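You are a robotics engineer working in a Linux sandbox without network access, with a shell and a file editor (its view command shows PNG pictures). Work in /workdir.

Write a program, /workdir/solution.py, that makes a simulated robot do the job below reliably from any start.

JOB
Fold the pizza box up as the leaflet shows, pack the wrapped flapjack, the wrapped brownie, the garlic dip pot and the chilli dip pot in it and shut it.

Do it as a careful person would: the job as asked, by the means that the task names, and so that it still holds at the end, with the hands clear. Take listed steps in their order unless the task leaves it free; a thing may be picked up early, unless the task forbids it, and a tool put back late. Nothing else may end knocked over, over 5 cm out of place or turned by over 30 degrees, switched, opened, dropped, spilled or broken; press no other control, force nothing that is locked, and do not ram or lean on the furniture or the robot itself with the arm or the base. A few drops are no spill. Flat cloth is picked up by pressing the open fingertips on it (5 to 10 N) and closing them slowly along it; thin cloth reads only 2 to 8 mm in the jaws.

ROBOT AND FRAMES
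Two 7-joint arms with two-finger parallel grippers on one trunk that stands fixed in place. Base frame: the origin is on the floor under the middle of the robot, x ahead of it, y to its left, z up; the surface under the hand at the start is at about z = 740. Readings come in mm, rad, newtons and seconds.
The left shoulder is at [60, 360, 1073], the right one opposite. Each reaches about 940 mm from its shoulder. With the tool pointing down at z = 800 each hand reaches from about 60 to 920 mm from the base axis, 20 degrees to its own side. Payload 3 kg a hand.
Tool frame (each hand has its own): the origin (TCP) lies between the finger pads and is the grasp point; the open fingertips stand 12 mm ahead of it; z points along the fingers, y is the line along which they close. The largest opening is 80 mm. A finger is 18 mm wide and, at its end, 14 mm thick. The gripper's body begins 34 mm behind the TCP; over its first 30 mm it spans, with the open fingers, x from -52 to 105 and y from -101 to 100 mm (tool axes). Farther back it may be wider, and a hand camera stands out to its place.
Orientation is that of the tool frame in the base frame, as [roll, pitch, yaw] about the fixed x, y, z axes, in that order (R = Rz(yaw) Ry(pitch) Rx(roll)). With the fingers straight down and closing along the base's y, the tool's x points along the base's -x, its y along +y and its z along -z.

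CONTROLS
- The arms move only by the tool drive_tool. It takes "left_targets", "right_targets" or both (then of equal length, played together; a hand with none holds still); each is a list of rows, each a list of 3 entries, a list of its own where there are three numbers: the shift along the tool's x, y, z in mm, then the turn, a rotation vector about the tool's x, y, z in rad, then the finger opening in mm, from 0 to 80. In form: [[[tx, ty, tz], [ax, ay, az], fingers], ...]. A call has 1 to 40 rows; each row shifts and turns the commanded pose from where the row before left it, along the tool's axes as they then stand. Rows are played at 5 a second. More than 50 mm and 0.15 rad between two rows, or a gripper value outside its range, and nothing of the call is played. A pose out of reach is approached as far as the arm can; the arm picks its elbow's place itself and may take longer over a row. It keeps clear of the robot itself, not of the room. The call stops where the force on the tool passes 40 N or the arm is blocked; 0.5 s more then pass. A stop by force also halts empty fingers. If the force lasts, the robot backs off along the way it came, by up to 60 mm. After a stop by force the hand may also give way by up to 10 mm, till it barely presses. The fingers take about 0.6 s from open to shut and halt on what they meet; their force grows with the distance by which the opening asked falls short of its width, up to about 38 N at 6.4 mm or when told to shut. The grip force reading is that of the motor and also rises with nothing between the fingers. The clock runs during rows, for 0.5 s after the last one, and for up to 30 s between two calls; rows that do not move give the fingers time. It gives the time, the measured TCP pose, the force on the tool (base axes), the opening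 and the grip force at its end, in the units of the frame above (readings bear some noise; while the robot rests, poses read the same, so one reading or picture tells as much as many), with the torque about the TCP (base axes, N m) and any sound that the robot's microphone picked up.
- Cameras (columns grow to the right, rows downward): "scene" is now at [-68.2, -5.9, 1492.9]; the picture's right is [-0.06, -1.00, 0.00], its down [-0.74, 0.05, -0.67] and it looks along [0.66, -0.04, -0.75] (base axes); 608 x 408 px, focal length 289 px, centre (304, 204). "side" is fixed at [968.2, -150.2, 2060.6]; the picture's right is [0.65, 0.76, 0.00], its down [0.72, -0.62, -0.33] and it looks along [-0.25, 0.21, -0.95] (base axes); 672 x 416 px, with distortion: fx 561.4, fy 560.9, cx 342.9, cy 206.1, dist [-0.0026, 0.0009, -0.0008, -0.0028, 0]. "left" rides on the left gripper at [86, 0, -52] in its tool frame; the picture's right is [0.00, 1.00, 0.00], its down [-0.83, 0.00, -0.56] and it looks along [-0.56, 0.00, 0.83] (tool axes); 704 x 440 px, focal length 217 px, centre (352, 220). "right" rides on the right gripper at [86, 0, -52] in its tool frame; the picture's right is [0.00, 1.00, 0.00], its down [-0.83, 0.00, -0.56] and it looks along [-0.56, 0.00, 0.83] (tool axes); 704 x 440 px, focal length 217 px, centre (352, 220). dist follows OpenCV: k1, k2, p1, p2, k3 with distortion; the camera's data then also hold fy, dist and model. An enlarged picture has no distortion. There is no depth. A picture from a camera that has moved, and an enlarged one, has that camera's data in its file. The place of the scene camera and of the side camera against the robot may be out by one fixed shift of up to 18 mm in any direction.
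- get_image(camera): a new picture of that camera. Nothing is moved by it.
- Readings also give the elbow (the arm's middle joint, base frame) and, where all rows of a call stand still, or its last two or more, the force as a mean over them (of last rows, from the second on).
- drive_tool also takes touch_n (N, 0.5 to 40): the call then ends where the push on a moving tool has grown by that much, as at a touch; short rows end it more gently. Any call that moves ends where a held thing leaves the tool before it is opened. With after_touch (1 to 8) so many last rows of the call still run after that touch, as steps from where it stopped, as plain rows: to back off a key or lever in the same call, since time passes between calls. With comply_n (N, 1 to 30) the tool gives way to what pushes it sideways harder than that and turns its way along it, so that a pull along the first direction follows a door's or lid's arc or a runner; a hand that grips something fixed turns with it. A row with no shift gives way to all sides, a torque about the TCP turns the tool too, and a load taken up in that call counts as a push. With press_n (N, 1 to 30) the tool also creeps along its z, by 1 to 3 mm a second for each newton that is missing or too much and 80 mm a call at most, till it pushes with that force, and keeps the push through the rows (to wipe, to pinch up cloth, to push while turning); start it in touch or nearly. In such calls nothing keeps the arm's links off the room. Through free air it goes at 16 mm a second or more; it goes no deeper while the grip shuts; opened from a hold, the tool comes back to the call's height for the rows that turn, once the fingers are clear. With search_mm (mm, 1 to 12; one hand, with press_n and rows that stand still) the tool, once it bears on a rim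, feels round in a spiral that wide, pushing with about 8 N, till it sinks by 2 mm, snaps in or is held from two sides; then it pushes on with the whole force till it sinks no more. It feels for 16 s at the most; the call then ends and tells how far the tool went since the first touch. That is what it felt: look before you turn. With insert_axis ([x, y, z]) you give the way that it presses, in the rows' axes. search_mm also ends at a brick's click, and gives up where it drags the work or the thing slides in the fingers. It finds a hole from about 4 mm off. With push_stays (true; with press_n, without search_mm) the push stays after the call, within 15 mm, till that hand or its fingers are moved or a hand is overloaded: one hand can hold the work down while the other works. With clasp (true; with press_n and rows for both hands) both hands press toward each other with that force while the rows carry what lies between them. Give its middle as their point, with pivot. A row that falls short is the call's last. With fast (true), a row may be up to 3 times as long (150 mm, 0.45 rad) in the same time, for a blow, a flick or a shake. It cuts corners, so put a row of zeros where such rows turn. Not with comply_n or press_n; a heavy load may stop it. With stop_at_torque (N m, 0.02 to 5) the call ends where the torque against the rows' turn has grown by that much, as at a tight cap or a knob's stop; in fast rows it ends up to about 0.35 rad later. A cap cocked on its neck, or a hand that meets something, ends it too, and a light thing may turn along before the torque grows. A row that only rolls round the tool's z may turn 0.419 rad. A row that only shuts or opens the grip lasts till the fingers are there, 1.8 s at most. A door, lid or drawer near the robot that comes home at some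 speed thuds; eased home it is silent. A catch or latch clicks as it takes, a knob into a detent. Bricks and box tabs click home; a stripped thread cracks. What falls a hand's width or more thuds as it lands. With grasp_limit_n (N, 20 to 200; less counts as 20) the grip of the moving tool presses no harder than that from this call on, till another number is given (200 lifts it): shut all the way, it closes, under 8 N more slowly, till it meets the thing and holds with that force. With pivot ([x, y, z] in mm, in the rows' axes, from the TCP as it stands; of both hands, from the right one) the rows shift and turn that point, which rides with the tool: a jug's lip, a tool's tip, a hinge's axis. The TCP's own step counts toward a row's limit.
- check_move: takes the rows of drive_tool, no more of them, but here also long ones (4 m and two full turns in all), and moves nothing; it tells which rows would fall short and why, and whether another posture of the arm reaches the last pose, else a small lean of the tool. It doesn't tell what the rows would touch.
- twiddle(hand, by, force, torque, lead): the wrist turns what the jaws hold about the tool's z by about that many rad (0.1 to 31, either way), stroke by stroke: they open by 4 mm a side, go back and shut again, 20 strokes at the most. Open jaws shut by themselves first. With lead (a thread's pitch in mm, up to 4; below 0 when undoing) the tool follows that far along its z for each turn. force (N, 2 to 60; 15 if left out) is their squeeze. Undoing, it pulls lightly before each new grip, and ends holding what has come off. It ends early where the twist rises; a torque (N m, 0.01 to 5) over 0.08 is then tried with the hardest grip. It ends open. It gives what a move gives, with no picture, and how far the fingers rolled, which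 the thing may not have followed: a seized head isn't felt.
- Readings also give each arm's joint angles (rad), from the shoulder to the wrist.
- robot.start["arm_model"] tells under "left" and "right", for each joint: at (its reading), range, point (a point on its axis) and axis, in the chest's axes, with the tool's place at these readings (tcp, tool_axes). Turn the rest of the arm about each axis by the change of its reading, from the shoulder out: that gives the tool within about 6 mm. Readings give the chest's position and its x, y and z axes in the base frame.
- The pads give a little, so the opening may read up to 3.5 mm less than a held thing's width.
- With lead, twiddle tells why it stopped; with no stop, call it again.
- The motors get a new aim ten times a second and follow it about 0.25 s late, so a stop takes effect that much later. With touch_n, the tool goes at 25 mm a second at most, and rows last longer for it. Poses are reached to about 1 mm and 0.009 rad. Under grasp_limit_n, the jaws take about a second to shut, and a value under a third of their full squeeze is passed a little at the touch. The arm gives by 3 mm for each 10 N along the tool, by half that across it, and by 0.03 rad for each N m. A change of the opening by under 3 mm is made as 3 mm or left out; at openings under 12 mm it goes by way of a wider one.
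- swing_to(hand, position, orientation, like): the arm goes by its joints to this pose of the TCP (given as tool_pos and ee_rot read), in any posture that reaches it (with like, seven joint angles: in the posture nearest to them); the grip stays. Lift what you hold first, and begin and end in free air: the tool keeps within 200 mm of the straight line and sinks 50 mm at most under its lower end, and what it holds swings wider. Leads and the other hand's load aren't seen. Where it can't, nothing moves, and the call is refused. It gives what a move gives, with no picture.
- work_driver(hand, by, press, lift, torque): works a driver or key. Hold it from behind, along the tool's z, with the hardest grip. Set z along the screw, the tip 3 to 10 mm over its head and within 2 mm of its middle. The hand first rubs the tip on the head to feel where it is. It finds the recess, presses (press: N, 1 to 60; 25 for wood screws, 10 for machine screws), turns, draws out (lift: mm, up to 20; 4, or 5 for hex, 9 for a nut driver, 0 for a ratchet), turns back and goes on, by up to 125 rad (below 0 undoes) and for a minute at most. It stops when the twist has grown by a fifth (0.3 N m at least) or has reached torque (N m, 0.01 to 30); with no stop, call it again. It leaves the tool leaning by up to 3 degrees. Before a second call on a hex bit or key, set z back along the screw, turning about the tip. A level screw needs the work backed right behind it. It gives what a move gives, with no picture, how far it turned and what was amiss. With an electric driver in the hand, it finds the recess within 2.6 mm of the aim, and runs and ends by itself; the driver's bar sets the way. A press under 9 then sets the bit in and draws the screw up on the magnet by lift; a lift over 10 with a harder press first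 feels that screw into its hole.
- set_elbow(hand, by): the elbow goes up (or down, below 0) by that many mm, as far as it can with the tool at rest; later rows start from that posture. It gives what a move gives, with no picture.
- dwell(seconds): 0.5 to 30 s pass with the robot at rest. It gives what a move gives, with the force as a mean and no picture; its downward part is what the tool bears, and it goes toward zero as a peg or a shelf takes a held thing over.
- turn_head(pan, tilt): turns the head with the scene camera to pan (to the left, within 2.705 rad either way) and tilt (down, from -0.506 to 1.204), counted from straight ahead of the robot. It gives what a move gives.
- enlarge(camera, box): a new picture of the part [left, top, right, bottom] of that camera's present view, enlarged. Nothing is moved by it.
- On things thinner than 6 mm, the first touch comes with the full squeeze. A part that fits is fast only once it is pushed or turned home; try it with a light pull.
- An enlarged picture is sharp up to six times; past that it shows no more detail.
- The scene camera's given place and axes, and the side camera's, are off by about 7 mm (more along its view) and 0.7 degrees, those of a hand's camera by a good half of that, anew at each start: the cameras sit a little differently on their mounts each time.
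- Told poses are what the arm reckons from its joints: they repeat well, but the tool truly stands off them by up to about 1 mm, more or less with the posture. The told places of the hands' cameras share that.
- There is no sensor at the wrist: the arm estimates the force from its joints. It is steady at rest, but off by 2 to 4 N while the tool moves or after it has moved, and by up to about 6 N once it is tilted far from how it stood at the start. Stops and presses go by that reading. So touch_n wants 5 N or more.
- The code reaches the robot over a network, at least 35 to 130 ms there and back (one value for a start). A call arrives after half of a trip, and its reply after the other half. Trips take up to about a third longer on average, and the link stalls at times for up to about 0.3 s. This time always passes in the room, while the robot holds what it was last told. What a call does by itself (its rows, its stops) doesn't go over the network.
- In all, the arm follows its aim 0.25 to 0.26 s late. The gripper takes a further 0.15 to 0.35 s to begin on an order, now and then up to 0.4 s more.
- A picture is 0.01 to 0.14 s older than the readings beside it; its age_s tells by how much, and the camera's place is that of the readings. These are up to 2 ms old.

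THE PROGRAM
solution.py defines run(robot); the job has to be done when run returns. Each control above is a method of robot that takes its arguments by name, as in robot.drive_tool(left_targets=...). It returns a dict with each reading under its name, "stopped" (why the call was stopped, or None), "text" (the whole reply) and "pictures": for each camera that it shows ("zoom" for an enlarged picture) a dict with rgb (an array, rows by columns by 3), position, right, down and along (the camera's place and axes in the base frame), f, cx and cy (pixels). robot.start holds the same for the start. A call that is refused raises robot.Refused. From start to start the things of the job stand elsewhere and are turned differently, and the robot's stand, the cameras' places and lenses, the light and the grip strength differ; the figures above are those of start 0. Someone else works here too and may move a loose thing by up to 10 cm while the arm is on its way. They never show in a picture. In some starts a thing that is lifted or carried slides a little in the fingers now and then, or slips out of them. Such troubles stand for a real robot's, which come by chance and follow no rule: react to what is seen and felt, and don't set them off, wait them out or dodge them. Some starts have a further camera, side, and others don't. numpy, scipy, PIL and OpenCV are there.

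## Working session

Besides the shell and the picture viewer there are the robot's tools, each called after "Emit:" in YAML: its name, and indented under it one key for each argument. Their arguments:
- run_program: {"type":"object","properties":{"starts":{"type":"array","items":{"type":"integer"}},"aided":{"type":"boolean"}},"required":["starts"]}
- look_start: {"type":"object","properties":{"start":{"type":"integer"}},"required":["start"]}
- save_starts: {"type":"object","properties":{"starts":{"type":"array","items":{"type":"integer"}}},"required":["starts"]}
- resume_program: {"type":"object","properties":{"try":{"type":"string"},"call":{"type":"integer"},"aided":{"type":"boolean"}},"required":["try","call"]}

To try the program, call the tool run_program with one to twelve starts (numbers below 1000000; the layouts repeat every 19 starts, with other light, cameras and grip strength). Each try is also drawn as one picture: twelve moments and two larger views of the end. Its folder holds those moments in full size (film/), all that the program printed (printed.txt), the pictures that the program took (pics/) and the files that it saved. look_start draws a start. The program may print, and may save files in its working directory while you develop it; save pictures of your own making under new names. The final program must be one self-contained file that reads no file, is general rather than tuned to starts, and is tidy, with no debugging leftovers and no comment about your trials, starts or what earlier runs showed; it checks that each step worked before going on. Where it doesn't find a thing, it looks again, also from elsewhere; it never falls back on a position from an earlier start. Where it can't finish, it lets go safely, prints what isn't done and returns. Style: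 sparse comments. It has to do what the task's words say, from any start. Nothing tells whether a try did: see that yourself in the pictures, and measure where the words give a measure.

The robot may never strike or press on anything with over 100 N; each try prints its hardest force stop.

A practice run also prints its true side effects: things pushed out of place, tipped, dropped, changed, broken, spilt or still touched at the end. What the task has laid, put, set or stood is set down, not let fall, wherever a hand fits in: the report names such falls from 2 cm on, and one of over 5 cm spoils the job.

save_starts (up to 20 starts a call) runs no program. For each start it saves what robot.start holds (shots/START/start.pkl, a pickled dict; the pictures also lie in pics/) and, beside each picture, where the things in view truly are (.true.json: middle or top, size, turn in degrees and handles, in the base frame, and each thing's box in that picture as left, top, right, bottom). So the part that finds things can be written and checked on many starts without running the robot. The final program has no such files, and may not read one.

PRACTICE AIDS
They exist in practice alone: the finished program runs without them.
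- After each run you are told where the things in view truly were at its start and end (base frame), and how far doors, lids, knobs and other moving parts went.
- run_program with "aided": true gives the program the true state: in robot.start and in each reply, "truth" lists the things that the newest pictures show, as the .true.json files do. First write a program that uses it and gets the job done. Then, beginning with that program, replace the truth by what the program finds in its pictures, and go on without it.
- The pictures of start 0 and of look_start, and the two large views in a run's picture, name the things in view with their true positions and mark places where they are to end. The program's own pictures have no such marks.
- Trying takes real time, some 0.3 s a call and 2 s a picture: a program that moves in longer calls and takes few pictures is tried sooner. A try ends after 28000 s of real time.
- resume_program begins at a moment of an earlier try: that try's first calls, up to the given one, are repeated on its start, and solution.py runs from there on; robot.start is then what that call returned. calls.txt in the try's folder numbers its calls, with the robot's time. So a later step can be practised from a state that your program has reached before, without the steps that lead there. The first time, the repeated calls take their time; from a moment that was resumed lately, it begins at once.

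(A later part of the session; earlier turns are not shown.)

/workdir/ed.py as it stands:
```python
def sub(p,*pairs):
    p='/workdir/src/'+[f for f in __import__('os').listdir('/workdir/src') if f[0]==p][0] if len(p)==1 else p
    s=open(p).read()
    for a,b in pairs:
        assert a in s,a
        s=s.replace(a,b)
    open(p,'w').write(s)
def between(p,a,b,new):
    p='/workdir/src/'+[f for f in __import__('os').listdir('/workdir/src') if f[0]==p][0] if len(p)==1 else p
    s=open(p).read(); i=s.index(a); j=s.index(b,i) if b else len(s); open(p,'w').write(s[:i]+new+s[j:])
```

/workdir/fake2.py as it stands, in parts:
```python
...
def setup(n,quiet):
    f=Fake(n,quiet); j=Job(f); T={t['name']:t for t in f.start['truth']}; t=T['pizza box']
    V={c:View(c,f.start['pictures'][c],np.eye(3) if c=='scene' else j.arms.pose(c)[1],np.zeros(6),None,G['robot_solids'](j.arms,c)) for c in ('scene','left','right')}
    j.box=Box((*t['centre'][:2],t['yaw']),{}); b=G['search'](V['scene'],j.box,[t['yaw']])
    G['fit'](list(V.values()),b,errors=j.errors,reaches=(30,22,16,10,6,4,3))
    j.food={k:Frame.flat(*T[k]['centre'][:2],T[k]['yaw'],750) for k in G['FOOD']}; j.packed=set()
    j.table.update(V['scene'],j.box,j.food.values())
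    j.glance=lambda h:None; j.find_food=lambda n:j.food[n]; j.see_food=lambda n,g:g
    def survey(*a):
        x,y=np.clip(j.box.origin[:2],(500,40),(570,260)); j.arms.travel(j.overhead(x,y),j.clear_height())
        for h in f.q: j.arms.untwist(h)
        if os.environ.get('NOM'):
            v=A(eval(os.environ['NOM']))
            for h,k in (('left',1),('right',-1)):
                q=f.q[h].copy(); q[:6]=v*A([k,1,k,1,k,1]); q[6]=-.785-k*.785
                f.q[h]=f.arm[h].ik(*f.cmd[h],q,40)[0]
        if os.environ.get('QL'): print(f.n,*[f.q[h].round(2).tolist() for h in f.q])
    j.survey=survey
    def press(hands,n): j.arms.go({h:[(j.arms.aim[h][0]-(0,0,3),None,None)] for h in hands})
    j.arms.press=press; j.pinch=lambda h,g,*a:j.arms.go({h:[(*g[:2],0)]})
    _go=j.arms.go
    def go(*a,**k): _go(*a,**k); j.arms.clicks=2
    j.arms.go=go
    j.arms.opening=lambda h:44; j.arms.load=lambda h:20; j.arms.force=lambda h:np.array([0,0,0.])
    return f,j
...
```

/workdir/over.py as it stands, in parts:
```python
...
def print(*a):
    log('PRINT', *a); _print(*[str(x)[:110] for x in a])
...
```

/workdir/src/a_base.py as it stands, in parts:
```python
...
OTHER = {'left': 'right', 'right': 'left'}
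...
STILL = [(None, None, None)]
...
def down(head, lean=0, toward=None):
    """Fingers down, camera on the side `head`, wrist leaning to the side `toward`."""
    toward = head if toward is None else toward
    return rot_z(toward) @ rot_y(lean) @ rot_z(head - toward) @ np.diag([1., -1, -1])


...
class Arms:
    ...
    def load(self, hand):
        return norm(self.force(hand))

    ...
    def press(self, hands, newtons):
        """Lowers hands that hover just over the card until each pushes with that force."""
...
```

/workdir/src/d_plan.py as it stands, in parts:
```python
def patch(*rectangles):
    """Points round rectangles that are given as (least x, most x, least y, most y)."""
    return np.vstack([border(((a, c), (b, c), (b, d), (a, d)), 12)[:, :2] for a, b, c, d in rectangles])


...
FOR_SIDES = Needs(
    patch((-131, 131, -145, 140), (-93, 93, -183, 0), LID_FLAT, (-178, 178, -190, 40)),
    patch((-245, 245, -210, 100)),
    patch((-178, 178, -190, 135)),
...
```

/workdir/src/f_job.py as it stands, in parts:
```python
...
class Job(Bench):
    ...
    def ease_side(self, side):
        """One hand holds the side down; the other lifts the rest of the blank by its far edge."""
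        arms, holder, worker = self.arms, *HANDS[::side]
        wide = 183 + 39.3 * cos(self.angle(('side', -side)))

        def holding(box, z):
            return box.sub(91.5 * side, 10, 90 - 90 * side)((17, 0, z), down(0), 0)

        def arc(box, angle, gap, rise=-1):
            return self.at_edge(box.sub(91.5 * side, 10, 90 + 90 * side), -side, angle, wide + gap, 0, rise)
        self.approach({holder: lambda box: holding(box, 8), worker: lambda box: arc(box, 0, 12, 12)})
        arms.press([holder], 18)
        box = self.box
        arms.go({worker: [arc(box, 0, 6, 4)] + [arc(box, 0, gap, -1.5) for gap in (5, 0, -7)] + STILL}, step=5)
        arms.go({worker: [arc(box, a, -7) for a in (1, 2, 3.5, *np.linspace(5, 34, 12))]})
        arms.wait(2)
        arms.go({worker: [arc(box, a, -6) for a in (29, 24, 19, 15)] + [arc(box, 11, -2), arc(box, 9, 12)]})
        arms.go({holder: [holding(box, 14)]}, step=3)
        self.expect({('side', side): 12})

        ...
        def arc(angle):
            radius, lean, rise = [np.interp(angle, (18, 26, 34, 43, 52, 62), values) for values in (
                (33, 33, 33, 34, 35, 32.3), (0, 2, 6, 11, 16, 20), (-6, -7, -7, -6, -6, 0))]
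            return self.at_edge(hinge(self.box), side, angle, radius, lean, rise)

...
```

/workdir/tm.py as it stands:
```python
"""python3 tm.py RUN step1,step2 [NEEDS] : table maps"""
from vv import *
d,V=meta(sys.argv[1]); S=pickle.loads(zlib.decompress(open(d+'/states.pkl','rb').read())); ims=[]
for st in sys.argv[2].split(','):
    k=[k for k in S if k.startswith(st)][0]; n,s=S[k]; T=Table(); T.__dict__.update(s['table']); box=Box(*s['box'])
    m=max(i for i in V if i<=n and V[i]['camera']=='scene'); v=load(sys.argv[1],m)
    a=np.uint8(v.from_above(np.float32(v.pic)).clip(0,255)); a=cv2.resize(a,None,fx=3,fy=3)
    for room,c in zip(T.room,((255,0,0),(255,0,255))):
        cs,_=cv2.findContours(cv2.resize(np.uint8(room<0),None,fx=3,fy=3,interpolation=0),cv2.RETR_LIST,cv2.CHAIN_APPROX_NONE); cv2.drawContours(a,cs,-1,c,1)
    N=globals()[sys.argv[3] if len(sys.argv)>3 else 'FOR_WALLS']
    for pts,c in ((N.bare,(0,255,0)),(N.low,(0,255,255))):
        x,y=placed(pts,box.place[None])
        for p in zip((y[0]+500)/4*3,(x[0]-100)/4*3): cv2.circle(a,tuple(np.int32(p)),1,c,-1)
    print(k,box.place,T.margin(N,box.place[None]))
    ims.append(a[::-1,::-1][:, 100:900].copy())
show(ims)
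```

```bash
cd /workdir && sed -n 1,200p fake.py | cut -c1-220; grep -h "would meet" runs/054_start9/log.txt | head -1 | cut -c150-500; grep -rh "would meet" runs/0[0-4]*/log.txt 2>/dev/null | wc -l
```

```text
"""kinematic dry run of solution.py: reach, joint margins, hand-hand and hand-table clearance"""
import sys,pickle,json,glob,os,copy
exec(open('lib0.py').read()); exec(open('kin.py').read())
from scipy.spatial import cKDTree
def boxpts(lo,hi,d=8):
    ax=[np.linspace(l,h,max(2,int((h-l)/d)+1)) for l,h in zip(lo,hi)]
    G=np.stack(np.meshgrid(*ax,indexing='ij'),-1); m=np.zeros(G.shape[:3],bool)
    m[[0,-1]]=True;m[:,[0,-1]]=True;m[:,:,[0,-1]]=True
    return G[m]
def cyl(c,a,r,l0,l1,d=10):
    a=unit(a);u=unit(np.cross(a,[.3,.5,.8]));v=np.cross(a,u);o=[]
    for l in np.linspace(l0,l1,int(abs(l1-l0)/d)+2):
        for t in np.linspace(0,6.283,int(6.283*r/d),endpoint=False): o.append(c+a*l+r*(u*np.cos(t)+v*np.sin(t)))
    return A(o)
BODY=np.vstack([boxpts((-20,-101,-44),(20,100,-34)),boxpts((-27,-103,-105),(27,100,-44)),boxpts((-52,-15,-76),(-30,15,-38)),
   boxpts((-14,-15,-14),(14,15,14),5)@Ry(-34).T+A([92,0,-62]),boxpts((30,-6,-92),(85,6,-66)),cyl(A([0,0,0.]),[0,0,1],44,-105,-160)])
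def fingers(g):
    o=[]
    for z,th,w in ((12,14,8.7),(6,14.5,9),(0,15.5,9),(-6,17,9),(-13,19,9.5),(-20,22,10),(-27,24,10.5),(-34,26,10.5)):
        for s in(1,-1):
            for y in np.linspace(0,th,4):
                for x in(-w,0,w):o.append([x,s*(g/2+y),z])
    return A(o)
def armpts(arm,q):
    p,R,P,X=arm.fk(q);z=R[:,2];w=P[5];t=p-207*z;e=P[3];f=X[4]*np.sign(X[4]@(w-e));y=-X[5] if arm.h=='left' else X[5]
    o=[(t+z*l,46) for l in(-45,-20,5,30,55)]+[(w+(t-w)*.5,50)]+[(w+y*l,50) for l in(-5,25,55,82)]
    o+=[(w+y*85-f*l,36) for l in(40,75,110,145)]+[(w+y*50-f*180,45)]+[(w-f*l,58) for l in(215,250,290,330)]
    return o+[(e+X[3]*l,62) for l in(-60,0,60)]
class Fake:
    class Refused(Exception): pass
    def __init__(s,n,quiet=False):
        s.start=pickle.load(open(f'shots/{n}/start.pkl','rb'));T={}
        for f in glob.glob(f'shots/{n}/pics/*.true.json'):
            for t in json.load(open(f))['things']: T[t['name']]=t
        s.start['truth']=list(T.values()); s.t=0; s.n=0; s.sw=0; s.quiet=quiet; s.issues=[]
        s.arm={h:Arm(s.start,h) for h in('left','right')}; s.q={h:A(s.start[h+'_joint angles']) for h in s.arm}
        for h,v in zip(s.arm,os.environ.get('SW','0,0').split(',')): s.q[h]=s.arm[h].swivel(s.q[h],float(v))
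        s.low=np.full(4,999.); s.j6={h:(9,0) for h in s.arm}; s.j5={h:(0,0) for h in s.arm}
        s.cmd={h:s.arm[h].fk(s.q[h])[:2] for h in s.arm}; s.g={h:80 for h in s.arm}
    def reply(s,**k):
        r={'stopped':None,'text':'','t':round(s.t,1),'pictures':{},'truth':[dict(t,now=50) if 'now' in t else t for t in s.start['truth']]}
        for h in s.arm:
            p,R=s.cmd[h]; r[h+'_tool_pos']=p.tolist(); r[h+'_ee_rot']=Rot.from_matrix(R).as_euler('xyz').tolist(); r[h+'_ft_force']=[0,0,0]; r[h+'_opening']=s.g[h]; r[h+'_joint angles']=s.q[h].tolist(); r[h+'_finger_forc
        r.update(k); return r
    def clear(s):
        H={};S={}
        for h in s.arm:
            p,R=s.cmd[h]; H[h]=np.vstack([BODY,fingers(s.g[h])])@R.T+p; S[h]=armpts(s.arm[h],s.q[h])
        K={h:cKDTree(H[h]) for h in H}
        hh=K['left'].query(H['right'],distance_upper_bound=150)[0].min()
        ha=min(K[a].query(c)[0]-r for a,b in(('left','right'),('right','left')) for c,r in S[b])
        aa=min(np.linalg.norm(c-d)-r-u for c,r in S['left'] for d,u in S['right'])
        tb=min(min(H[h][:len(BODY),2].min(),min(c[2]-r for c,r in S[h])) for h in H)-740
        return A([min(hh,150),ha,aa,tb])
    def drive_tool(s,left_targets=None,right_targets=None,**kw):
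        rows={h:v for h,v in(('left',left_targets),('right',right_targets)) if v}; n=len(list(rows.values())[0]); s.n+=1
        assert 1<=n<=40
        we={h:0 for h in rows};wm={h:(9,0) for h in rows};c=np.full(4,999.)
        for i in range(n):
            for h in rows:
                d,a,g=rows[h][i]; p,R=s.cmd[h]; assert np.linalg.norm(d)<=50 and np.linalg.norm(a)<=(.419 if abs(a[0])+abs(a[1])+np.linalg.norm(d)<1e-9 else .15) and 0<=g<=80
                s.cmd[h]=(p+R@A(d),R@rv(a)); s.g[h]=g
                s.q[h],e,m=s.arm[h].ik(*s.cmd[h],s.q[h],12); we[h]=max(we[h],e); q=s.q[h]; s.j6[h]=min(s.j6[h],(round(q[5],2),s.n)); s.j5[h]=max(s.j5[h],(round(abs(q[4]),1),s.n))
                wm[h]=min(wm[h],(m,1+np.argmin(np.minimum(q-s.arm[h].lo,s.arm[h].hi-q))))
            if i%2==0 or i==n-1: c=np.minimum(c,s.clear())
        s.t+=n*.2+.6; s.low=np.minimum(s.low,c)
        bad=max(we.values())>2 or c[0]<15 or c[1]<0 or c[2]<-6 or c[3]<4 or min(m[0] for m in wm.values())<.02
        f=sys._getframe(1); ls=[]
        while f and f.f_code.co_filename=='solution.py': ls.append(f'{f.f_code.co_name}:{f.f_lineno}'); f=f.f_back
        msg=f"{'!!' if bad else '  '} call {s.n} {'<'.join(ls[1:4])} "+' '.join(f"{h[0]}: err {we[h]:.0f} j{wm[h][1]} {wm[h][0]:.2f}" for h in rows)+f' hh,ha,aa,table {c.round(0)}'
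        if bad: s.issues.append(msg)
        if (bad and s.quiet<2) or not s.quiet: sys.stdout.write(msg+'\n')
        return s.reply()
    def swing_to(s,hand,position,orientation,like=None):
        s.n+=1; s.t+=3; s.sw+=1; s.cmd[hand]=(A(position),Rot.from_euler('xyz',orientation).as_matrix()); s.q[hand],e,m=s.arm[hand].ik(*s.cmd[hand],A(like),40); assert e<2; return s.reply()
    def dwell(s,seconds): s.t+=seconds; return s.reply()
    def turn_head(s,**k): return s.reply()
    def get_image(s,camera): return s.reply(pictures={camera:s.start['pictures'][camera]})
    def enlarge(s,camera,box): return s.reply(pictures={'zoom':s.start['pictures'][camera]})
if __name__=='__main__':
    src=open('solution.py').read(); os.makedirs('/tmp/fk',exist_ok=True)
    for n in sys.argv[1].split(','):
        os.chdir('/workdir'); f=Fake(int(n),quiet=len(sys.argv)<3); os.chdir('/tmp/fk'); G={'FAKE':True}; exec(compile(src,'solution.py','exec'),G); G['run'](f); print(n,'time',round(f.t),'calls',f.n,'low',f.low.round(),
rm would meet the other arm; short by 6.0 mm and 0.0 rad)'] 
1
```

```bash
cd /workdir && python3 fake2.py 9 v | grep -E "ease_side" | head; python3 - <<'EOF'
import pickle
V=pickle.load(open('/workdir/runs/054_start9/views.pkl','rb'))
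for n in (44,59): r=V[n]['reading']; print(n,r['left_joint angles'],r['right_joint angles'],r['left_elbow'],r['right_elbow'])
EOF
ls runs/054_start9/film; sed -n 49p runs/054_start9/calls.txt | cut -c1-300
```

```text
44 [0.618, 0.389, -0.621, 2.386, 0.489, 0.485, -2.091] [0.494, 0.826, 0.34, 1.525, -0.33, 0.843, -0.67] [236.0, 293.9, 1340.2] [298.1, -200.0, 1229.6]
59 [0.621, 0.389, -0.628, 2.386, 0.501, 0.487, -2.096] [0.51, 0.834, 0.328, 1.508, -0.332, 0.853, -0.668] [236.1, 293.9, 1340.1] [297.1, -196.9, 1227.0]
00_0s.png
01_19s.png
02_26s.png
03_44s.png
04_59s.png
05_78s.png
06_87s.png
07_104s.png
08_117s.png
09_138s.png
10_149s.png
11_168s.png
49 72.7 s drive_tool
```

```bash
cd /workdir && python3 - <<'EOF'
from ed import *
sub('/workdir/fake2.py',("    _go=j.arms.go\n    def go(*a,**k): _go(*a,**k); j.arms.clicks=2\n    j.arms.go=go\n",""))
sub('/workdir/fake.py',("'text':''","'text':'heard: click, click'"))
EOF
python3 fake2.py 9 v | grep -E "ease_side" | head -8;  python3 fake2.py 1 v | grep -E "ease_side" | head -8
```

```text
   call 9 travel:189<approach:752<ease_side:851 l: err 0 j4 0.67 r: err 0 j2 0.91 hh,ha,aa,table [150.  70.  58. 121.]
   call 10 travel:189<approach:754<ease_side:851 l: err 0 j4 0.70 r: err 0 j2 0.79 hh,ha,aa,table [150.  61.  50.  54.]
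   call 12 ease_side:854<carry_out:1220 r: err 0 j2 0.71 hh,ha,aa,table [132.  50.  33.  44.]
!! call 13 ease_side:855<carry_out:1220 r: err 0 j2 0.72 hh,ha,aa,table [106.  -3.   4.  48.]
   call 14 ease_side:857<carry_out:1220 r: err 0 j2 0.80 hh,ha,aa,table [116.  11.  18.  51.]
   call 15 ease_side:858<carry_out:1220 l: err 0 j4 0.75 hh,ha,aa,table [148.  51.  47.  54.]
   call 18 travel:189<approach:752<ease_side:851 l: err 0 j4 0.72 r: err 0 j2 0.89 hh,ha,aa,table [150.  66.  54. 121.]
   call 19 travel:189<approach:754<ease_side:851 l: err 0 j4 0.85 r: err 0 j2 0.76 hh,ha,aa,table [150.  66.  54.  54.]
   call 9 travel:189<approach:752<ease_side:851 l: err 0 j4 0.58 r: err 0 j2 0.91 hh,ha,aa,table [149. 102.  79. 121.]
   call 10 travel:189<approach:754<ease_side:851 l: err 0 j4 0.58 r: err 0 j2 0.79 hh,ha,aa,table [149.  88.  74.  54.]
   call 12 ease_side:854<carry_out:1220 r: err 0 j2 0.72 hh,ha,aa,table [130.  77.  56.  44.]
   call 13 ease_side:855<carry_out:1220 r: err 0 j2 0.73 hh,ha,aa,table [104.  29.  19.  48.]
   call 14 ease_side:857<carry_out:1220 r: err 0 j2 0.81 hh,ha,aa,table [115.  39.  29.  51.]
   call 15 ease_side:858<carry_out:1220 l: err 0 j4 0.63 hh,ha,aa,table [146.  81.  72.  54.]
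   call 17 travel:189<approach:752<ease_side:851 l: err 0 j4 0.67 r: err 0 j2 0.92 hh,ha,aa,table [149.  62.  49. 121.]
   call 18 travel:189<approach:754<ease_side:851 l: err 0 j4 0.73 r: err 0 j2 0.79 hh,ha,aa,table [149.  59.  44.  54.]
```

```bash
cd /workdir && python3 - <<'EOF'
from ed import *
sub('/workdir/fake.py',("c[1]<0 or c[2]<-6","c[1]<16 or c[2]<16"))
sub('f',("box.sub(91.5 * side, 10, 90 - 90 * side)((17, 0, z), down(0), 0)","box.sub(91.5 * side, -15, 90 - 90 * side)((15, 0, z), down(0, 4), 0)"),
("box.sub(91.5 * side, 10, 90 + 90 * side), -side, angle, wide + gap, 0, rise)","box.sub(91.5 * side, -72, 90 + 90 * side), -side, angle, wide + gap, angle / 4, rise)"),
("np.linspace(5, 34, 12)","np.linspace(5, 32, 12)"),("(29, 24, 19, 15)","(28, 24, 19, 15)"),("arms.press([holder], 18)\n        box","arms.press([holder], 16)\n        box"),
("(5, 0, -7)] + STILL","(5, 0, -6)] + STILL"),("arc(box, a, -7) for a in (1,","arc(box, a, -6) for a in (1,"))
sub('d',("(-178, 178, -190, 40)),\n    patch((-245, 245, -210, 100)),","(-178, 178, -190, -55)),\n    patch((-245, 245, -210, -10), (-225, 225, 0, 70)),"))
EOF
./F2 4 | cut -c1-200
```

```text
0: [676 190 -6] first side eased [597 190 77] m21 [560 190 -5] m34 [470 90 0] m26 | time 455 calls 210 low [26 20 19 22] issues 0 j6 0.09@54 -0.32@121 swings 4 j5 1.5@203 0.7@162
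!! call 29 raise_side:880 l: err 0 j2 0.98 [70 19 14 27]
!! call 30 raise_side:881 l: err 0 j2 0.98 [30 17 11 27]
!! call 51 fold_ears:909 l: err 0 j4 0.88 [57 36 14 38]
!! call 63 fold_ears:909 r: err 0 j6 0.85 [57 23 8 38]
1: [602 187 29] first side eased [550 250 90] m20 [540 230 -5] m19 [440 110 5] m36 | time 454 calls 209 low [26 17 8 22] issues 4 j6 0.15@7 -0.33@120 swings 3 j5 1.6@106 0.6@154
2: [675 82 3] first side eased [630 80 85] m36 [640 120 -5] m34 [510 40 5] m36 | time 458 calls 210 low [26 26 28 22] issues 0 j6 0.06@106 -0.38@126 swings 4 j5 1.5@203 0.8@199
!! call 62 fold_ears:909 r: err 0 j4 0.68 [57 24 10 39]
3: [633 116 46] first side eased [570 140 90] m37 [550 120 -10] m36 [490 60 5] m37 | time 454 calls 208 low [26 21 10 22] issues 1 j6 0.18@52 -0.26@124 swings 2 j5 1.7@105 0.6@63
4: [596 150 -9] first side eased [560 250 85] m22 [570 210 0] m32 [440 110 5] m36 | time 472 calls 216 low [26 19 19 22] issues 0 j6 -0.0@112 -0.33@127 swings 5 j5 1.6@209 0.6@185
!! call 65 fold_ears:909 r: err 0 j6 0.82 [57 22 8 38]
5: [626 213 34] first side eased [570 220 85] m32 [530 230 -10] m25 [420 150 0] m21 | time 460 calls 211 low [26 22 8 22] issues 1 j6 0.1@7 -0.38@121 swings 5 j5 1.4@205 0.5@132
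6: [646 158 83] first side eased [590 190 85] m37 [540 190 -10] m22 [430 120 0] m37 | time 450 calls 207 low [27 26 28 22] issues 0 j6 0.06@104 -0.31@119 swings 1 j5 1.4@201 0.6@161
7: [605 203 90] first side eased [560 210 90] m31 [530 180 -10] m22 [440 110 5] m36 | time 451 calls 207 low [27 21 21 22] issues 0 j6 -0.03@104 -0.33@119 swings 1 j5 1.5@201 0.7@153
!! call 28 raise_side:880 l: err 0 j2 0.91 [70 18 13 28]
!! call 29 raise_side:881 l: err 0 j2 0.92 [30 17 11 28]
!! call 63 fold_ears:909 r: err 0 j6 0.82 [58 23 9 39]
8: [590 200 71] first side eased [570 240 75] m24 [540 220 -10] m31 [440 110 5] m36 | time 449 calls 208 low [27 17 9 22] issues 3 j6 0.02@104 -0.33@119 swings 2 j5 1.6@201 0.7@160
!! call 65 fold_ears:909 r: err 0 j2 0.78 [57 27 12 38]
9: [658 279 1] first side eased [560 280 80] m11 [520 320 -10] m30 [400 190 5] m-2 | time 459 calls 212 low [26 27 12 22] issues 1 j6 0.08@7 -0.34@123 swings 6 j5 1.5@205 0.6@191
10: [668 189 -5] first side eased [587 184 78] m42 [590 170 0] m36 [480 70 5] m37 | time 453 calls 209 low [26 22 22 22] issues 0 j6 0.01@106 -0.26@126 swings 3 j5 1.5@203 0.6@199
11: [623 152 -11] first side eased [560 160 90] m31 [530 130 -10] m24 [470 80 5] m37 | time 469 calls 214 low [26 20 18 22] issues 0 j6 0.01@111 -0.25@131 swings 3 j5 1.5@208 0.6@198
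12: [573 243 15] first side eased [560 250 85] m20 [570 220 0] m28 [440 110 5] m36 | time 458 calls 211 low [26 20 19 22] issues 0 j6 -0.0@107 -0.33@122 swings 5 j5 1.6@204 0.7@200
!! call 28 raise_side:880 l: err 0 j2 0.98 [70 20 15 26]
!! call 29 raise_side:881 l: err 0 j2 0.99 [31 19 13 26]
!! call 51 fold_ears:909 l: err 0 j4 0.91 [57 36 14 38]
!! call 63 fold_ears:909 r: err 0 j6 0.82 [57 23 7 38]
13: [570 191 60] first side eased [550 250 90] m20 [540 220 -10] m28 [400 140 0] m40 | time 452 calls 208 low [26 19 7 22] issues 4 j6 0.12@105 -0.17@119 swings 2 j5 1.5@202 0.8@177
!! call 104 tip_over:923<raise_back:999 l: err 0 j2 0.01 [150 242 242 72]
14: [621 213 128] first side eased [580 200 85] m39 [580 170 -5] m35 [480 70 5] m37 | time 451 calls 207 low [27 39 32 22] issues 1 j6 0.0@105 -0.26@124 swings 1 j5 1.4@201 0.6@191
15: [622 104 6] first side eased [580 150 95] m36 [580 110 10] m31 [510 40 5] m36 | time 467 calls 214 low [26 31 28 22] issues 0 j6 -0.02@59 -0.35@131 swings 3 j5 1.4@208 0.8@204
!! call 65 fold_ears:909 r: err 0 j6 0.79 [57 26 15 38]
16: [574 161 8] first side eased [560 210 90] m31 [550 180 -5] m24 [460 90 5] m37 | time 465 calls 211 low [26 19 15 22] issues 1 j6 0.01@106 -0.34@126 swings 5 j5 1.6@203 0.9@174
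17: [631 217 125] first side eased [590 200 80] m41 [570 210 -5] m42 [450 100 5] m37 | time 447 calls 207 low [27 31 34 22] issues 0 j6 -0.01@104 -0.34@124 swings 1 j5 1.5@201 0.5@191
!! call 65 fold_ears:909 r: err 0 j4 0.69 [57 27 15 38]
18: [593 166 28] first side eased [570 170 100] m21 [540 150 -10] m26 [470 80 5] m37 | time 458 calls 209 low [26 20 15 22] issues 1 j6 0.01@106 -0.25@126 swings 3 j5 1.6@203 0.6@143
```

```bash
cd /workdir && sed -i 's/c\[1\]<16 or c\[2\]<16/c[1]<14 or c[2]<6/' fake.py
./build dev
```

```text
(no output)
```

Emit:
run_program:
  starts: [1,9,14]
  aided: true

```text
start 1: the program ran to its end; ended at 500 s after 339 calls; force stops 0; side effects: none; picture: runs/055_start1/film.png
truly, at the start (base frame, mm): pizza box middle [602.0, 187.0, 741.0], turned 29.0 degrees; wrapped flapjack middle [574.0, -168.0, 761.0], turned 142.0 degrees; pizza box inside top [601.0, 189.0, 743.0], turned 29.0 degrees; wrapped brownie middle [526.0, -228.0, 763.0], turned 142.0 degrees; garlic dip pot middle [657.0, -131.0, 765.0], turned 142.0 degrees; chilli dip pot middle [591.0, -79.0, 765.0], turned 142.0 degrees; pizza box back wall middle [545.0, 289.0, 741.0], turned to 0.0 degrees (shut 90.0, open 0.0); pizza box right side middle [699.0, 242.0, 741.0], turned to 0.0 degrees (shut 90.0, open 0.0); pizza box right back ear middle [642.0, 342.0, 741.0], turned to 0.0 degrees (shut 90.0, open 0.0); pizza box left side middle [505.0, 133.0, 741.0], turned to 0.0 degrees (shut 90.0, open 0.0); pizza box front wall middle [659.0, 86.0, 741.0], turned to -0.0 degrees (shut 90.0, open 0.0); pizza box left back ear middle [449.0, 233.0, 741.0], turned to 0.0 degrees (shut 90.0, open 0.0); pizza box right front ear middle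 [757.0, 139.0, 741.0], turned to 0.0 degrees (shut 90.0, open 0.0); pizza box wall top middle [671.0, 66.0, 741.0], turned to 0.0 degrees (shut 90.0, open 0.0); pizza box lid middle [491.0, 385.0, 741.0], turned to 0.0 degrees (shut 90.0, open 0.0); pizza box right lid wing middle [578.0, 438.0, 741.0], turned to 0.0 degrees (shut 90.0, open 0.0)
truly, at the end (base frame, mm): pizza box middle [443.0, 115.0, 741.0], turned 6.0 degrees; wrapped flapjack middle [574.0, -168.0, 761.0], turned 142.0 degrees; pizza box inside top [443.0, 116.0, 743.0], turned 6.0 degrees; wrapped brownie middle [526.0, -228.0, 763.0], turned 142.0 degrees; garlic dip pot middle [657.0, -131.0, 765.0], turned 142.0 degrees; chilli dip pot middle [591.0, -79.0, 765.0], turned 142.0 degrees; pizza box right lid wing middle [505.0, 327.0, 822.0], turned to 98.1 degrees (shut 90.0, open 0.0); pizza box lid flap middle [411.0, 400.0, 869.0], turned to 63.5 degrees (shut 90.0, open 0.0); pizza box lid middle [420.0, 322.0, 808.0], turned to -1.2 degrees (shut 90.0, open 0.0); pizza box wall top middle [453.0, 22.0, 781.0], turned to 77.1 degrees (shut 90.0, open 0.0); pizza box left lid wing middle [336.0, 308.0, 822.0], turned to 97.6 degrees (shut 90.0, open 0.0); pizza box right back ear middle [501.0, 215.0, 761.0], turned to 88.9 degrees (shut 90.0, open 0.0); pizza box right front ear middle [520.0, 29.0, 761.0], turned to 89.5 degrees (shut 90.0, open 0.0); pizza box inner wall middle [453.0, 25.0, 763.0], turned to 101.6 degrees (shut 90.0, open 0.0); pizza box front wall middle [454.0, 18.0, 761.0], turned to 89.4 degrees (shut 90.0, open 0.0); pizza box back wall middle [430.0, 227.0, 752.0], turned to 31.4 degrees (shut 90.0, open 0.0)
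truly, parts that move: pizza box back wall turns from 90 (shut) to 0 (open) degrees: 0 at the start, -2.4 to 87 on the way, 31.4 at the end; pizza box right side turns from 90 (shut) to 0 (open) degrees: 0 at the start, 0 to 158.5 on the way, 90 at the end; pizza box right back ear turns from 90 (shut) to 0 (open) degrees: 0 at the start, -72.3 to 154.3 on the way, 88.9 at the end; pizza box left side turns from 90 (shut) to 0 (open) degrees: 0 at the start, 0 to 150 on the way, 88.3 at the end; pizza box front wall turns from 90 (shut) to 0 (open) degrees: -0 at the start, -0 to 91.8 on the way, 89.4 at the end; pizza box left back ear turns from 90 (shut) to 0 (open) degrees: 0 at the start, -42.6 to 155 on the way, 88.5 at the end; pizza box right front ear turns from 90 (shut) to 0 (open) degrees: 0 at the start, -67.5 to 157.1 on the way, 89.5 at the end; pizza box wall top turns from 90 (shut) to 0 (open) degrees: 0 at the start, 0 to 95.8 on the way, 77.1 at the end
wrapped flapjack packed: it is not where it was
wrapped flapjack packed: it is not where it was
wrapped flapjack packed: it is not where it was
wrapped flapjack packed: it is not where it was
Not done: wrapped flapjack packed, wrapped brownie packed, garlic dip pot packed, chilli dip pot packed, food

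start 9: the program ran to its end; ended at 390 s after 250 calls; force stops 3, the hardest at 47 N; side effects: pizza box is still touched; picture: runs/055_start9/film.png
truly, at the start (base frame, mm): pizza box middle [658.0, 279.0, 741.0], turned 1.0 degrees; wrapped flapjack middle [504.0, -4.0, 761.0], turned -86.0 degrees; pizza box inside top [658.0, 281.0, 743.0], turned 1.0 degrees; wrapped brownie middle [581.0, 1.0, 763.0], turned -86.0 degrees; garlic dip pot middle [421.0, 33.0, 765.0], turned -86.0 degrees; chilli dip pot middle [426.0, -51.0, 765.0], turned -86.0 degrees; burner cap middle [595.0, -260.0, 748.0], turned -90.0 degrees; small flame crown middle [515.0, -260.0, 757.0], turned -90.0 degrees; burner head middle [550.0, -370.0, 765.0], turned -90.0 degrees; green board middle [503.0, -4.0, 745.0], turned -86.0 degrees; pizza box left back ear middle [545.0, 393.0, 741.0], turned to 0.0 degrees (shut 90.0, open 0.0); pizza box left side middle [547.0, 277.0, 741.0], turned to 0.0 degrees (shut 90.0, open 0.0); pizza box back wall middle [656.0, 395.0, 741.0], turned to 0.0 degrees (shut 90.0, open 0.0); pizza box left lid wing middle [553.0, 507.0, 741.0], turned to 0.0 degrees (shut 90.0, open 0.0); red tea towel middle [889.0, -52.0, 769.0], its own corners [[859.0, -64.0, 745.0], [868.0, -181.0, 748.0], [845.0, -18.0, 785.0], [840.0, 112.0, 763.0]], 19% lying open; pizza box lid middle [655.0, 506.0, 741.0], turned to 0.0 degrees (shut 90.0, open 0.0)
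truly, at the end (base frame, mm): pizza box middle [537.0, 350.0, 741.0], turned -13.0 degrees; wrapped flapjack middle [504.0, -4.0, 761.0], turned -86.0 degrees; pizza box inside top [537.0, 352.0, 743.0], turned -13.0 degrees; wrapped brownie middle [581.0, 1.0, 763.0], turned -86.0 degrees; garlic dip pot middle [421.0, 33.0, 765.0], turned -86.0 degrees; chilli dip pot middle [426.0, -51.0, 765.0], turned -86.0 degrees; pizza box left front ear middle [451.0, 274.0, 761.0], turned to 89.5 degrees (shut 90.0, open 0.0); pizza box wall top middle [516.0, 259.0, 781.0], turned to 79.8 degrees (shut 90.0, open 0.0); pizza box right back ear middle [625.0, 425.0, 760.0], turned to 90.6 degrees (shut 90.0, open 0.0); pizza box inner wall middle [517.0, 263.0, 763.0], turned to 99.0 degrees (shut 90.0, open 0.0); pizza box back wall middle [563.0, 463.0, 742.0], turned to 0.1 degrees (shut 90.0, open 0.0); pizza box front wall middle [515.0, 256.0, 761.0], turned to 89.4 degrees (shut 90.0, open 0.0); pizza box left side middle [448.0, 371.0, 761.0], turned to 90.6 degrees (shut 90.0, open 0.0); pizza box left back ear middle [491.0, 457.0, 761.0], turned to 88.2 degrees (shut 90.0, open 0.0); pizza box right side middle [626.0, 329.0, 761.0], turned to 90.8 degrees (shut 90.0, open 0.0); pizza box right front ear middle [581.0, 244.0, 761.0], turned to 89.5 degrees (shut 90.0, open 0.0)
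truly, parts that move: pizza box left back ear turns from 90 (shut) to 0 (open) degrees: 0 at the start, -67.1 to 153.9 on the way, 88.2 at the end; pizza box left side turns from 90 (shut) to 0 (open) degrees: 0 at the start, 0 to 157.1 on the way, 90.6 at the end; pizza box back wall turns from 90 (shut) to 0 (open) degrees: 0 at the start, -2.5 to 8.4 on the way, 0.1 at the end; pizza box left lid wing turns from 90 (shut) to 0 (open) degrees: 0 at the start, 0 to 1.4 on the way, 1.4 at the end; pizza box lid turns from 90 (shut) to 0 (open) degrees: 0 at the start, 0 to 0.1 on the way, 0.1 at the end; pizza box left front ear turns from 90 (shut) to 0 (open) degrees: 0 at the start, -67.2 to 156.7 on the way, 89.5 at the end; pizza box front wall turns from 90 (shut) to 0 (open) degrees: -0 at the start, -0 to 91.4 on the way, 89.4 at the end; pizza box inner wall turns from 90 (shut) to 0 (open) degrees: 0 at the start, 0 to 109.8 on the way, 99 at the end
first side eased: stopped in row 12 (left hand): the force on the tool passed its limit at 47 N (the readings 
second side up: stopped in row 6 (left hand): the force on the tool passed its limit at 40 N (the readings are
back ears in: stopped in row 6 (right hand): the force on the tool passed its limit at 40 N (the readings are 
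front wall rolled over: a pose is out of reach
EXC 
  File "solution.py", line 1220, in carry_out
    action()
    ~~~~~~^^
  File "solution.py", line 970, in roll_front
    for a in (15, 30, 45, 55, 65, 75, 85)[curled:]:
             ~~~~~~~~~~~~~~~~~~~~~~~~~~~~^^^^^^^^^
TypeError: slice indices must be integers or None or have an __index__ method

start 14: the program ran to its end; ended at 594 s after 391 calls; force stops 2, the hardest at 111 N; side effects: none; picture: runs/055_start14/film.png
truly, at the start (base frame, mm): pizza box middle [621.0, 213.0, 741.0], turned 128.0 degrees; wrapped flapjack middle [616.0, -192.0, 761.0], turned 4.0 degrees; pizza box inside top [620.0, 212.0, 743.0], turned 128.0 degrees; wrapped brownie middle [611.0, -116.0, 763.0], turned 4.0 degrees; garlic dip pot middle [580.0, -276.0, 765.0], turned 4.0 degrees; chilli dip pot middle [664.0, -270.0, 765.0], turned 4.0 degrees; pizza box back wall middle [530.0, 141.0, 741.0], turned to 0.0 degrees (shut 90.0, open 0.0); pizza box right back ear middle [461.0, 228.0, 741.0], turned to 0.0 degrees (shut 90.0, open 0.0); pizza box right side middle [552.0, 300.0, 741.0], turned to 0.0 degrees (shut 90.0, open 0.0); green board middle [616.0, -193.0, 745.0], turned 4.0 degrees; pizza box left back ear middle [599.0, 54.0, 741.0], turned to 0.0 degrees (shut 90.0, open 0.0); small flame crown middle [565.0, -410.0, 757.0], turned -90.0 degrees; pizza box left side middle [690.0, 126.0, 741.0], turned to 0.0 degrees (shut 90.0, open 0.0); pizza box lid middle [443.0, 71.0, 741.0], turned to 0.0 degrees (shut 90.0, open 0.0); pizza box front wall middle [712.0, 285.0, 741.0], turned to -0.0 degrees (shut 90.0, open 0.0); pizza box right lid wing middle [377.0, 150.0, 741.0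], turned to 0.0 degrees (shut 90.0, open 0.0)
truly, at the end (base frame, mm): pizza box middle [484.0, 76.0, 741.0], turned 6.0 degrees; wrapped flapjack middle [440.0, 110.0, 754.0], turned 96.0 degrees; pizza box inside top [484.0, 78.0, 743.0], turned 6.0 degrees; wrapped brownie middle [525.0, 58.0, 756.0], turned 97.0 degrees; garlic dip pot middle [453.0, 25.0, 758.0], turned -1.0 degrees; chilli dip pot middle [509.0, 135.0, 758.0], turned -5.0 degrees; pizza box wall top middle [494.0, -17.0, 781.0], turned to 79.0 degrees (shut 90.0, open 0.0); pizza box lid flap middle [493.0, -8.0, 764.0], turned to 85.8 degrees (shut 90.0, open 0.0); pizza box front wall middle [494.0, -20.0, 761.0], turned to 89.4 degrees (shut 90.0, open 0.0); pizza box inner wall middle [493.0, -13.0, 763.0], turned to 99.7 degrees (shut 90.0, open 0.0); pizza box back wall middle [473.0, 174.0, 761.0], turned to 86.8 degrees (shut 90.0, open 0.0); pizza box right back ear middle [542.0, 177.0, 761.0], turned to 89.3 degrees (shut 90.0, open 0.0); pizza box left front ear middle [427.0, -24.0, 761.0], turned to 89.5 degrees (shut 90.0, open 0.0); pizza box lid middle [483.0, 83.0, 780.0], turned to 93.5 degrees (shut 90.0, open 0.0); pizza box left back ear middle [405.0, 162.0, 761.0], turned to 89.3 degrees (shut 90.0, open 0.0); pizza box right lid wing middle [568.0, 90.0, 765.0], turned to 97.6 degrees (shut 90.0, open 0.0)
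truly, parts that move: pizza box back wall turns from 90 (shut) to 0 (open) degrees: 0 at the start, -2.2 to 90.7 on the way, 86.8 at the end; pizza box right back ear turns from 90 (shut) to 0 (open) degrees: 0 at the start, -68 to 156.2 on the way, 89.3 at the end; pizza box right side turns from 90 (shut) to 0 (open) degrees: 0 at the start, 0 to 157.3 on the way, 90.1 at the end; pizza box left back ear turns from 90 (shut) to 0 (open) degrees: 0 at the start, -69 to 155.1 on the way, 89.3 at the end; pizza box left side turns from 90 (shut) to 0 (open) degrees: 0 at the start, 0 to 157.6 on the way, 90.3 at the end; pizza box lid turns from 90 (shut) to 0 (open) degrees: 0 at the start, -1.6 to 93.5 on the way, 93.5 at the end; pizza box front wall turns from 90 (shut) to 0 (open) degrees: -0 at the start, -0 to 91.5 on the way, 89.4 at the end; pizza box right lid wing turns from 90 (shut) to 0 (open) degrees: 0 at the start, 0 to 172 on the way, 97.6 at the end
first side eased: stopped in row 12 (left hand): the force on the tool passed its limit at 111 N (the readings
front wall up: stopped in row 5 (right hand): the force on the tool passed its limit at 40 N (the readings are
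The box is folded, packed and shut.
```

```bash
cd /workdir && for s in 9 14; do echo "--- $s"; W=175 ./R 055_start$s "#### first side eased" END | grep -B3 -A1 -E "STOP|reach" | grep -v PRINT | sed -E 's/STOP stopped in (row [0-9]+ \([a-z]+).*limit at ([0-9]+).*\]/STOP \1 \2/'; done
```

```text
--- 9
[46 66] press:209<ease_side:852 l[107 -15 4]F[-1 3 8]o0 
[47 67] press:215<ease_side:852 l[107 -15 3]F[-2 5 15]o0 
[48 69] ease_side:854 (lF[2 1 12]) r[-129 -115 0]F[-11 -1 4]o80 box=[556 282 742 83 0]
[49 72] ease_side:855 r[-114 -114 75]F[0 -1 -1]o80 STOP stopped in row 12 (left hand): the force on the tool passed its limit at 47 N (the readings are from ['stopped in row 1
--
#### second side up @108 t=162.2
[109 166] travel:189<approach:752 l[24 -72 74]F[0 -1 -1]o0 r[-144 -113 76]F[0 -1 -1]o80 
 == glance @111 [554.5 280.9 83.5] err [-0.5 -0.1 0.5] [0.97] 
[112 168] travel:189<approach:754 l[23 -70 6]F[0 1 1]o0 r[-145 -113 12]F[-1 -2 -1]o80 STOP stopped in row 6 (left hand): the force on the tool passed its limit at 40 N (the re
--
 == survey @148 [519.7 320.6 -9.7] err [-1.3 -0.4 0.3] [0.95] 
[149 225] travel:189<approach:752 l[144 99 78]F[0 0 0]o0 r[-1 -55 75]F[0 0 1]o0 
 == glance @151 [520.3 321.3 -9.9] err [-0.7 0.3 0.1] [0.95] 
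[152 227] travel:189<approach:754 l[143 99 17]F[0 0 -1]o0 r[-2 -55 5]F[0 -1 0]o10 STOP stopped in row 6 (right hand): the force on the tool passed its limit at 40 N (the readi
--
[233 365] latch_tabs:991<roll_front:976 r[-49 -94 15]F[1 0 1]o9 In=106.9 Top=73.5
[234 366] latch_tabs:991<roll_front:976 r[-48 -93 15]F[1 0 3]o10 In=103.0 Top=77.5
[235 368] latch_tabs:991<roll_front:976 r[-47 -93 16]F[1 -2 4]o11 ['heard: click, click'] box=[526 322 743 -9 1] In=100.9 Top=79.7
[236 369] latch_tabs:994<roll_front:976 r[-48 -92 17]F[2 0 0]o30 ["right hand out of reach, approached as far as the arm can: row 1 (row 1: the arm can't take that pose from t
[237 371] let_go:1187 l[30 220 100]F[0 -1 -1]o14 r[-48 -92 17]F[2 0 -1]o44 
--- 14
[35 43] press:209<ease_side:852 l[107 -16 4]F[-1 4 10]o0 
[36 44] press:215<ease_side:852 l[107 -16 4]F[-1 6 15]o0 
[37 46] ease_side:854 (lF[0 3 13]) r[-130 -113 0]F[-8 0 4]o80 box=[589 202 742 92 0]
[38 49] ease_side:855 (lF[-1 3 13]) r[-116 -112 71]F[0 0 0]o80 STOP stopped in row 12 (left hand): the force on the tool passed its limit at 111 N (the readings are fro ['stop
--
 == glance @170 [594.7 171.6 -5.6] err [-0.3 -0.4 0.4] [0.99] 
[171 257] travel:189<approach:754 l[31 62 8]F[1 -2 2]o0 r[-19 -198 20]F[-1 2 0]o0 
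[172 259] press:209<hold_base:933 l[31 62 6]F[-5 -2 19]o0 
[173 260] raise_front:945 r[-20 -193 2]F[-1 1 3]o0 STOP stopped in row 5 (right hand): the force on the tool passed its limit at 40 N (the readings are from ['stopped in row 5
--
[202 305] roll_front:973 (lF[-1 -3 18]) r[-48 -81 17]F[1 4 4]o34 In=37.7
[203 306] roll_front:973 (lF[-1 -3 17]) r[-48 -83 14]F[0 5 5]o29 In=46.7
[204 308] roll_front:973 (lF[-1 -3 18]) r[-48 -85 12]F[1 6 2]o25 In=54.4
[205 309] roll_front:973 r[-48 -86 12]F[-1 1 0]o21 STOP stopped in row 1 (right hand): the held thing left the tool; the commanded pose is now the measured ['stopped in row 1 
[206 310] roll_front:973 r[-49 -87 12]F[1 5 4]o22 
```

```bash
cd /workdir && W=170 ./R 055_start1 "== survey @41" "#### back ears" | cut -c1-150
```

```text
(no output)
```

```bash
cd /workdir && W=150 ./R 055_start1/ "#### first side eased" "#### back ears" | grep -vE "travel|slide|glance" | sed 's/<ease_side:[0-9]*//; s/<raise_side:[0-9]*//' | tail -62
```

```text
#### first side eased @19 t=18.2
 == move to [550 250 90] margin [-101.9] -> [19.8] edge 248.0
 == survey @30 [558.1 249.3 81.9] err [0.1 0.3 -0.1] [0.98] 
[35 44] press:209 l[106 -15 4]F[0 3 9]o0 
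[36 46] press:215 l[106 -15 4]F[0 3 13]o0 
[37 48] ease_side:854 (lF[2 3 13]) r[-130 -115 1]F[-9 -3 5]o80 
[38 52] ease_side:855 (lF[5 2 12]) r[-97 -115 115]F[-10 -1 5]o80 box=[562 263 789 82 31] Bw=8.1 Rs=29.4 Ls=2.9
[39 54] wait:136 (lF[5 3 12]) (rF[-9 -1 5]) 
[40 56] ease_side:857 (lF[4 3 12]) r[-141 -113 37]F[1 0 1]o80 box=[560 251 751 82 6] Bw=1.0 Rs=5.8
[41 58] ease_side:858 l[106 -15 14]F[0 -1 0]o0 box=[558 248 742 82 0] Rs=9.3
 == survey @45 [557.9 249.4 81.9] err [-0.1 1.4 -0.1] [0.97] Rs 10/9.3 
#### second side eased @45 t=60.0
[50 67] press:209 r[-106 -16 4]F[-3 2 9]o0 Ls=-0.0
[51 68] press:215 r[-106 -16 4]F[-2 2 13]o0 
[52 71] ease_side:854 l[131 -113 1]F[9 -1 2]o80 (rF[-2 2 14]) 
[53 74] ease_side:855 l[95 -112 113]F[5 -2 -1]o80 (rF[-7 5 18]) box=[557 237 787 82 29] Bw=6.9 Rs=20.6 Ls=26.0
[54 77] wait:136 (rF[-7 5 18]) 
[55 79] ease_side:857 l[140 -112 36]F[2 0 0]o80 (rF[-7 3 17]) box=[559 248 749 82 5] Bw=0.8 Rs=13.4 Ls=4.8
[56 80] ease_side:858 r[-107 -16 14]F[0 -1 1]o0 box=[558 248 742 81 0] Ls=7.6
 == survey @60 [558.1 248.5 81.6] err [0.1 0.5 0.6] [0.96] Ls 8/7.6 
#### first side up @60 t=82.7
[65 90] press:209 r[-24 -73 6]F[-3 3 13]o0 
[66 92] press:215 r[-24 -74 6]F[-4 5 17]o0 box=[560 249 741 82 0]
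[67 93] raise_side:880 l[131 -112 2]F[7 -2 -1]o80 (rF[-4 5 17]) 
[68 96] raise_side:881 l[70 -113 22]F[9 2 11]o80 (rF[-7 4 18]) box=[560 247 741 82 0] Rs=138.6 Rbe=-6.7 Rfe=-6.7
[69 98] raise_side:883 l[68 -113 20]F[9 1 13]o80 (rF[-7 4 18]) Rs=142.6 Rbe=-17.6 Rfe=-17.6
[70 99] raise_side:883 l[68 -113 19]F[8 1 15]o80 (rF[-7 4 17]) Rs=145.0 Rbe=-24.3 Rfe=-24.3
[71 100] raise_side:883 l[67 -113 18]F[8 2 16]o80 (rF[-7 4 17]) Rs=147.8 Rbe=-32.1 Rfe=-32.1
[72 101] raise_side:883 l[65 -113 15]F[6 2 17]o80 (rF[-7 4 17]) Rs=153.0 Rbe=-51.4 Rfe=-51.4
[73 102] raise_side:883 l[64 -113 13]F[5 3 16]o80 (rF[-6 4 17]) Rs=158.2 Rbe=-70.7 Rfe=-67.5
[74 104] raise_side:883 l[64 -113 13]F[5 5 20]o80 (rF[-6 4 17]) 
[75 108] wait:136 (lF[5 5 20]) (rF[-6 3 17]) Rbe=-72.3
[76 110] raise_side:887 l[131 -112 38]F[2 0 -1]o80 (rF[-5 4 17]) Rs=94.1 Rfe=-37.2
 == survey @80 [559.6 247.8 81.8] err [-0.4 0.8 -0.2] [0.98] Rs 96/94.1 
#### second side up @80 t=112.5
[85 121] press:209 l[25 -72 6]F[0 7 19]o0 
[86 123] raise_side:880 (lF[0 4 18]) r[-131 -114 1]F[-4 1 2]o80 
[87 126] raise_side:881 (lF[7 0 14]) r[-68 -114 20]F[-9 2 9]o80 box=[563 253 741 82 0] Ls=136.3 Lbe=-2.8 Lfe=-2.8
[88 127] raise_side:883 (lF[7 1 14]) r[-67 -114 19]F[-9 3 11]o80 Ls=139.4 Lbe=-10.2 Lfe=-10.2
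[89 128] raise_side:883 (lF[7 1 14]) r[-66 -114 18]F[-9 3 13]o80 Ls=142.1 Lbe=-16.7 Lfe=-16.7
[90 130] raise_side:883 (lF[7 0 14]) r[-65 -114 17]F[-11 4 14]o80 Ls=144.5 Lbe=-22.7 Lfe=-22.8
[91 131] raise_side:883 (lF[7 0 14]) r[-65 -114 16]F[-11 4 16]o80 Ls=146.9 Lbe=-28.8 Lfe=-28.8
[92 136] wait:136 (lF[7 0 14]) (rF[-10 4 14]) Ls=150.0 Lbe=-42.6 Lfe=-42.6
[93 138] raise_side:887 (lF[6 1 15]) r[-130 -113 37]F[0 0 2]o80 Ls=87.8 Lbe=-18.1 Lfe=-17.9
[95 142] untwist:199<survey:729 r[-139 -20 250]F[1 0 0]o80 [0.6 0.5 0.2 1.6 -0.1 1.1 -0.8] 
 == survey @98 [562. 252.6 82.] err [-0. 0.6 0.] [0.98] Ls 88/87.8 
#### back ears in @98 t=142.5
```

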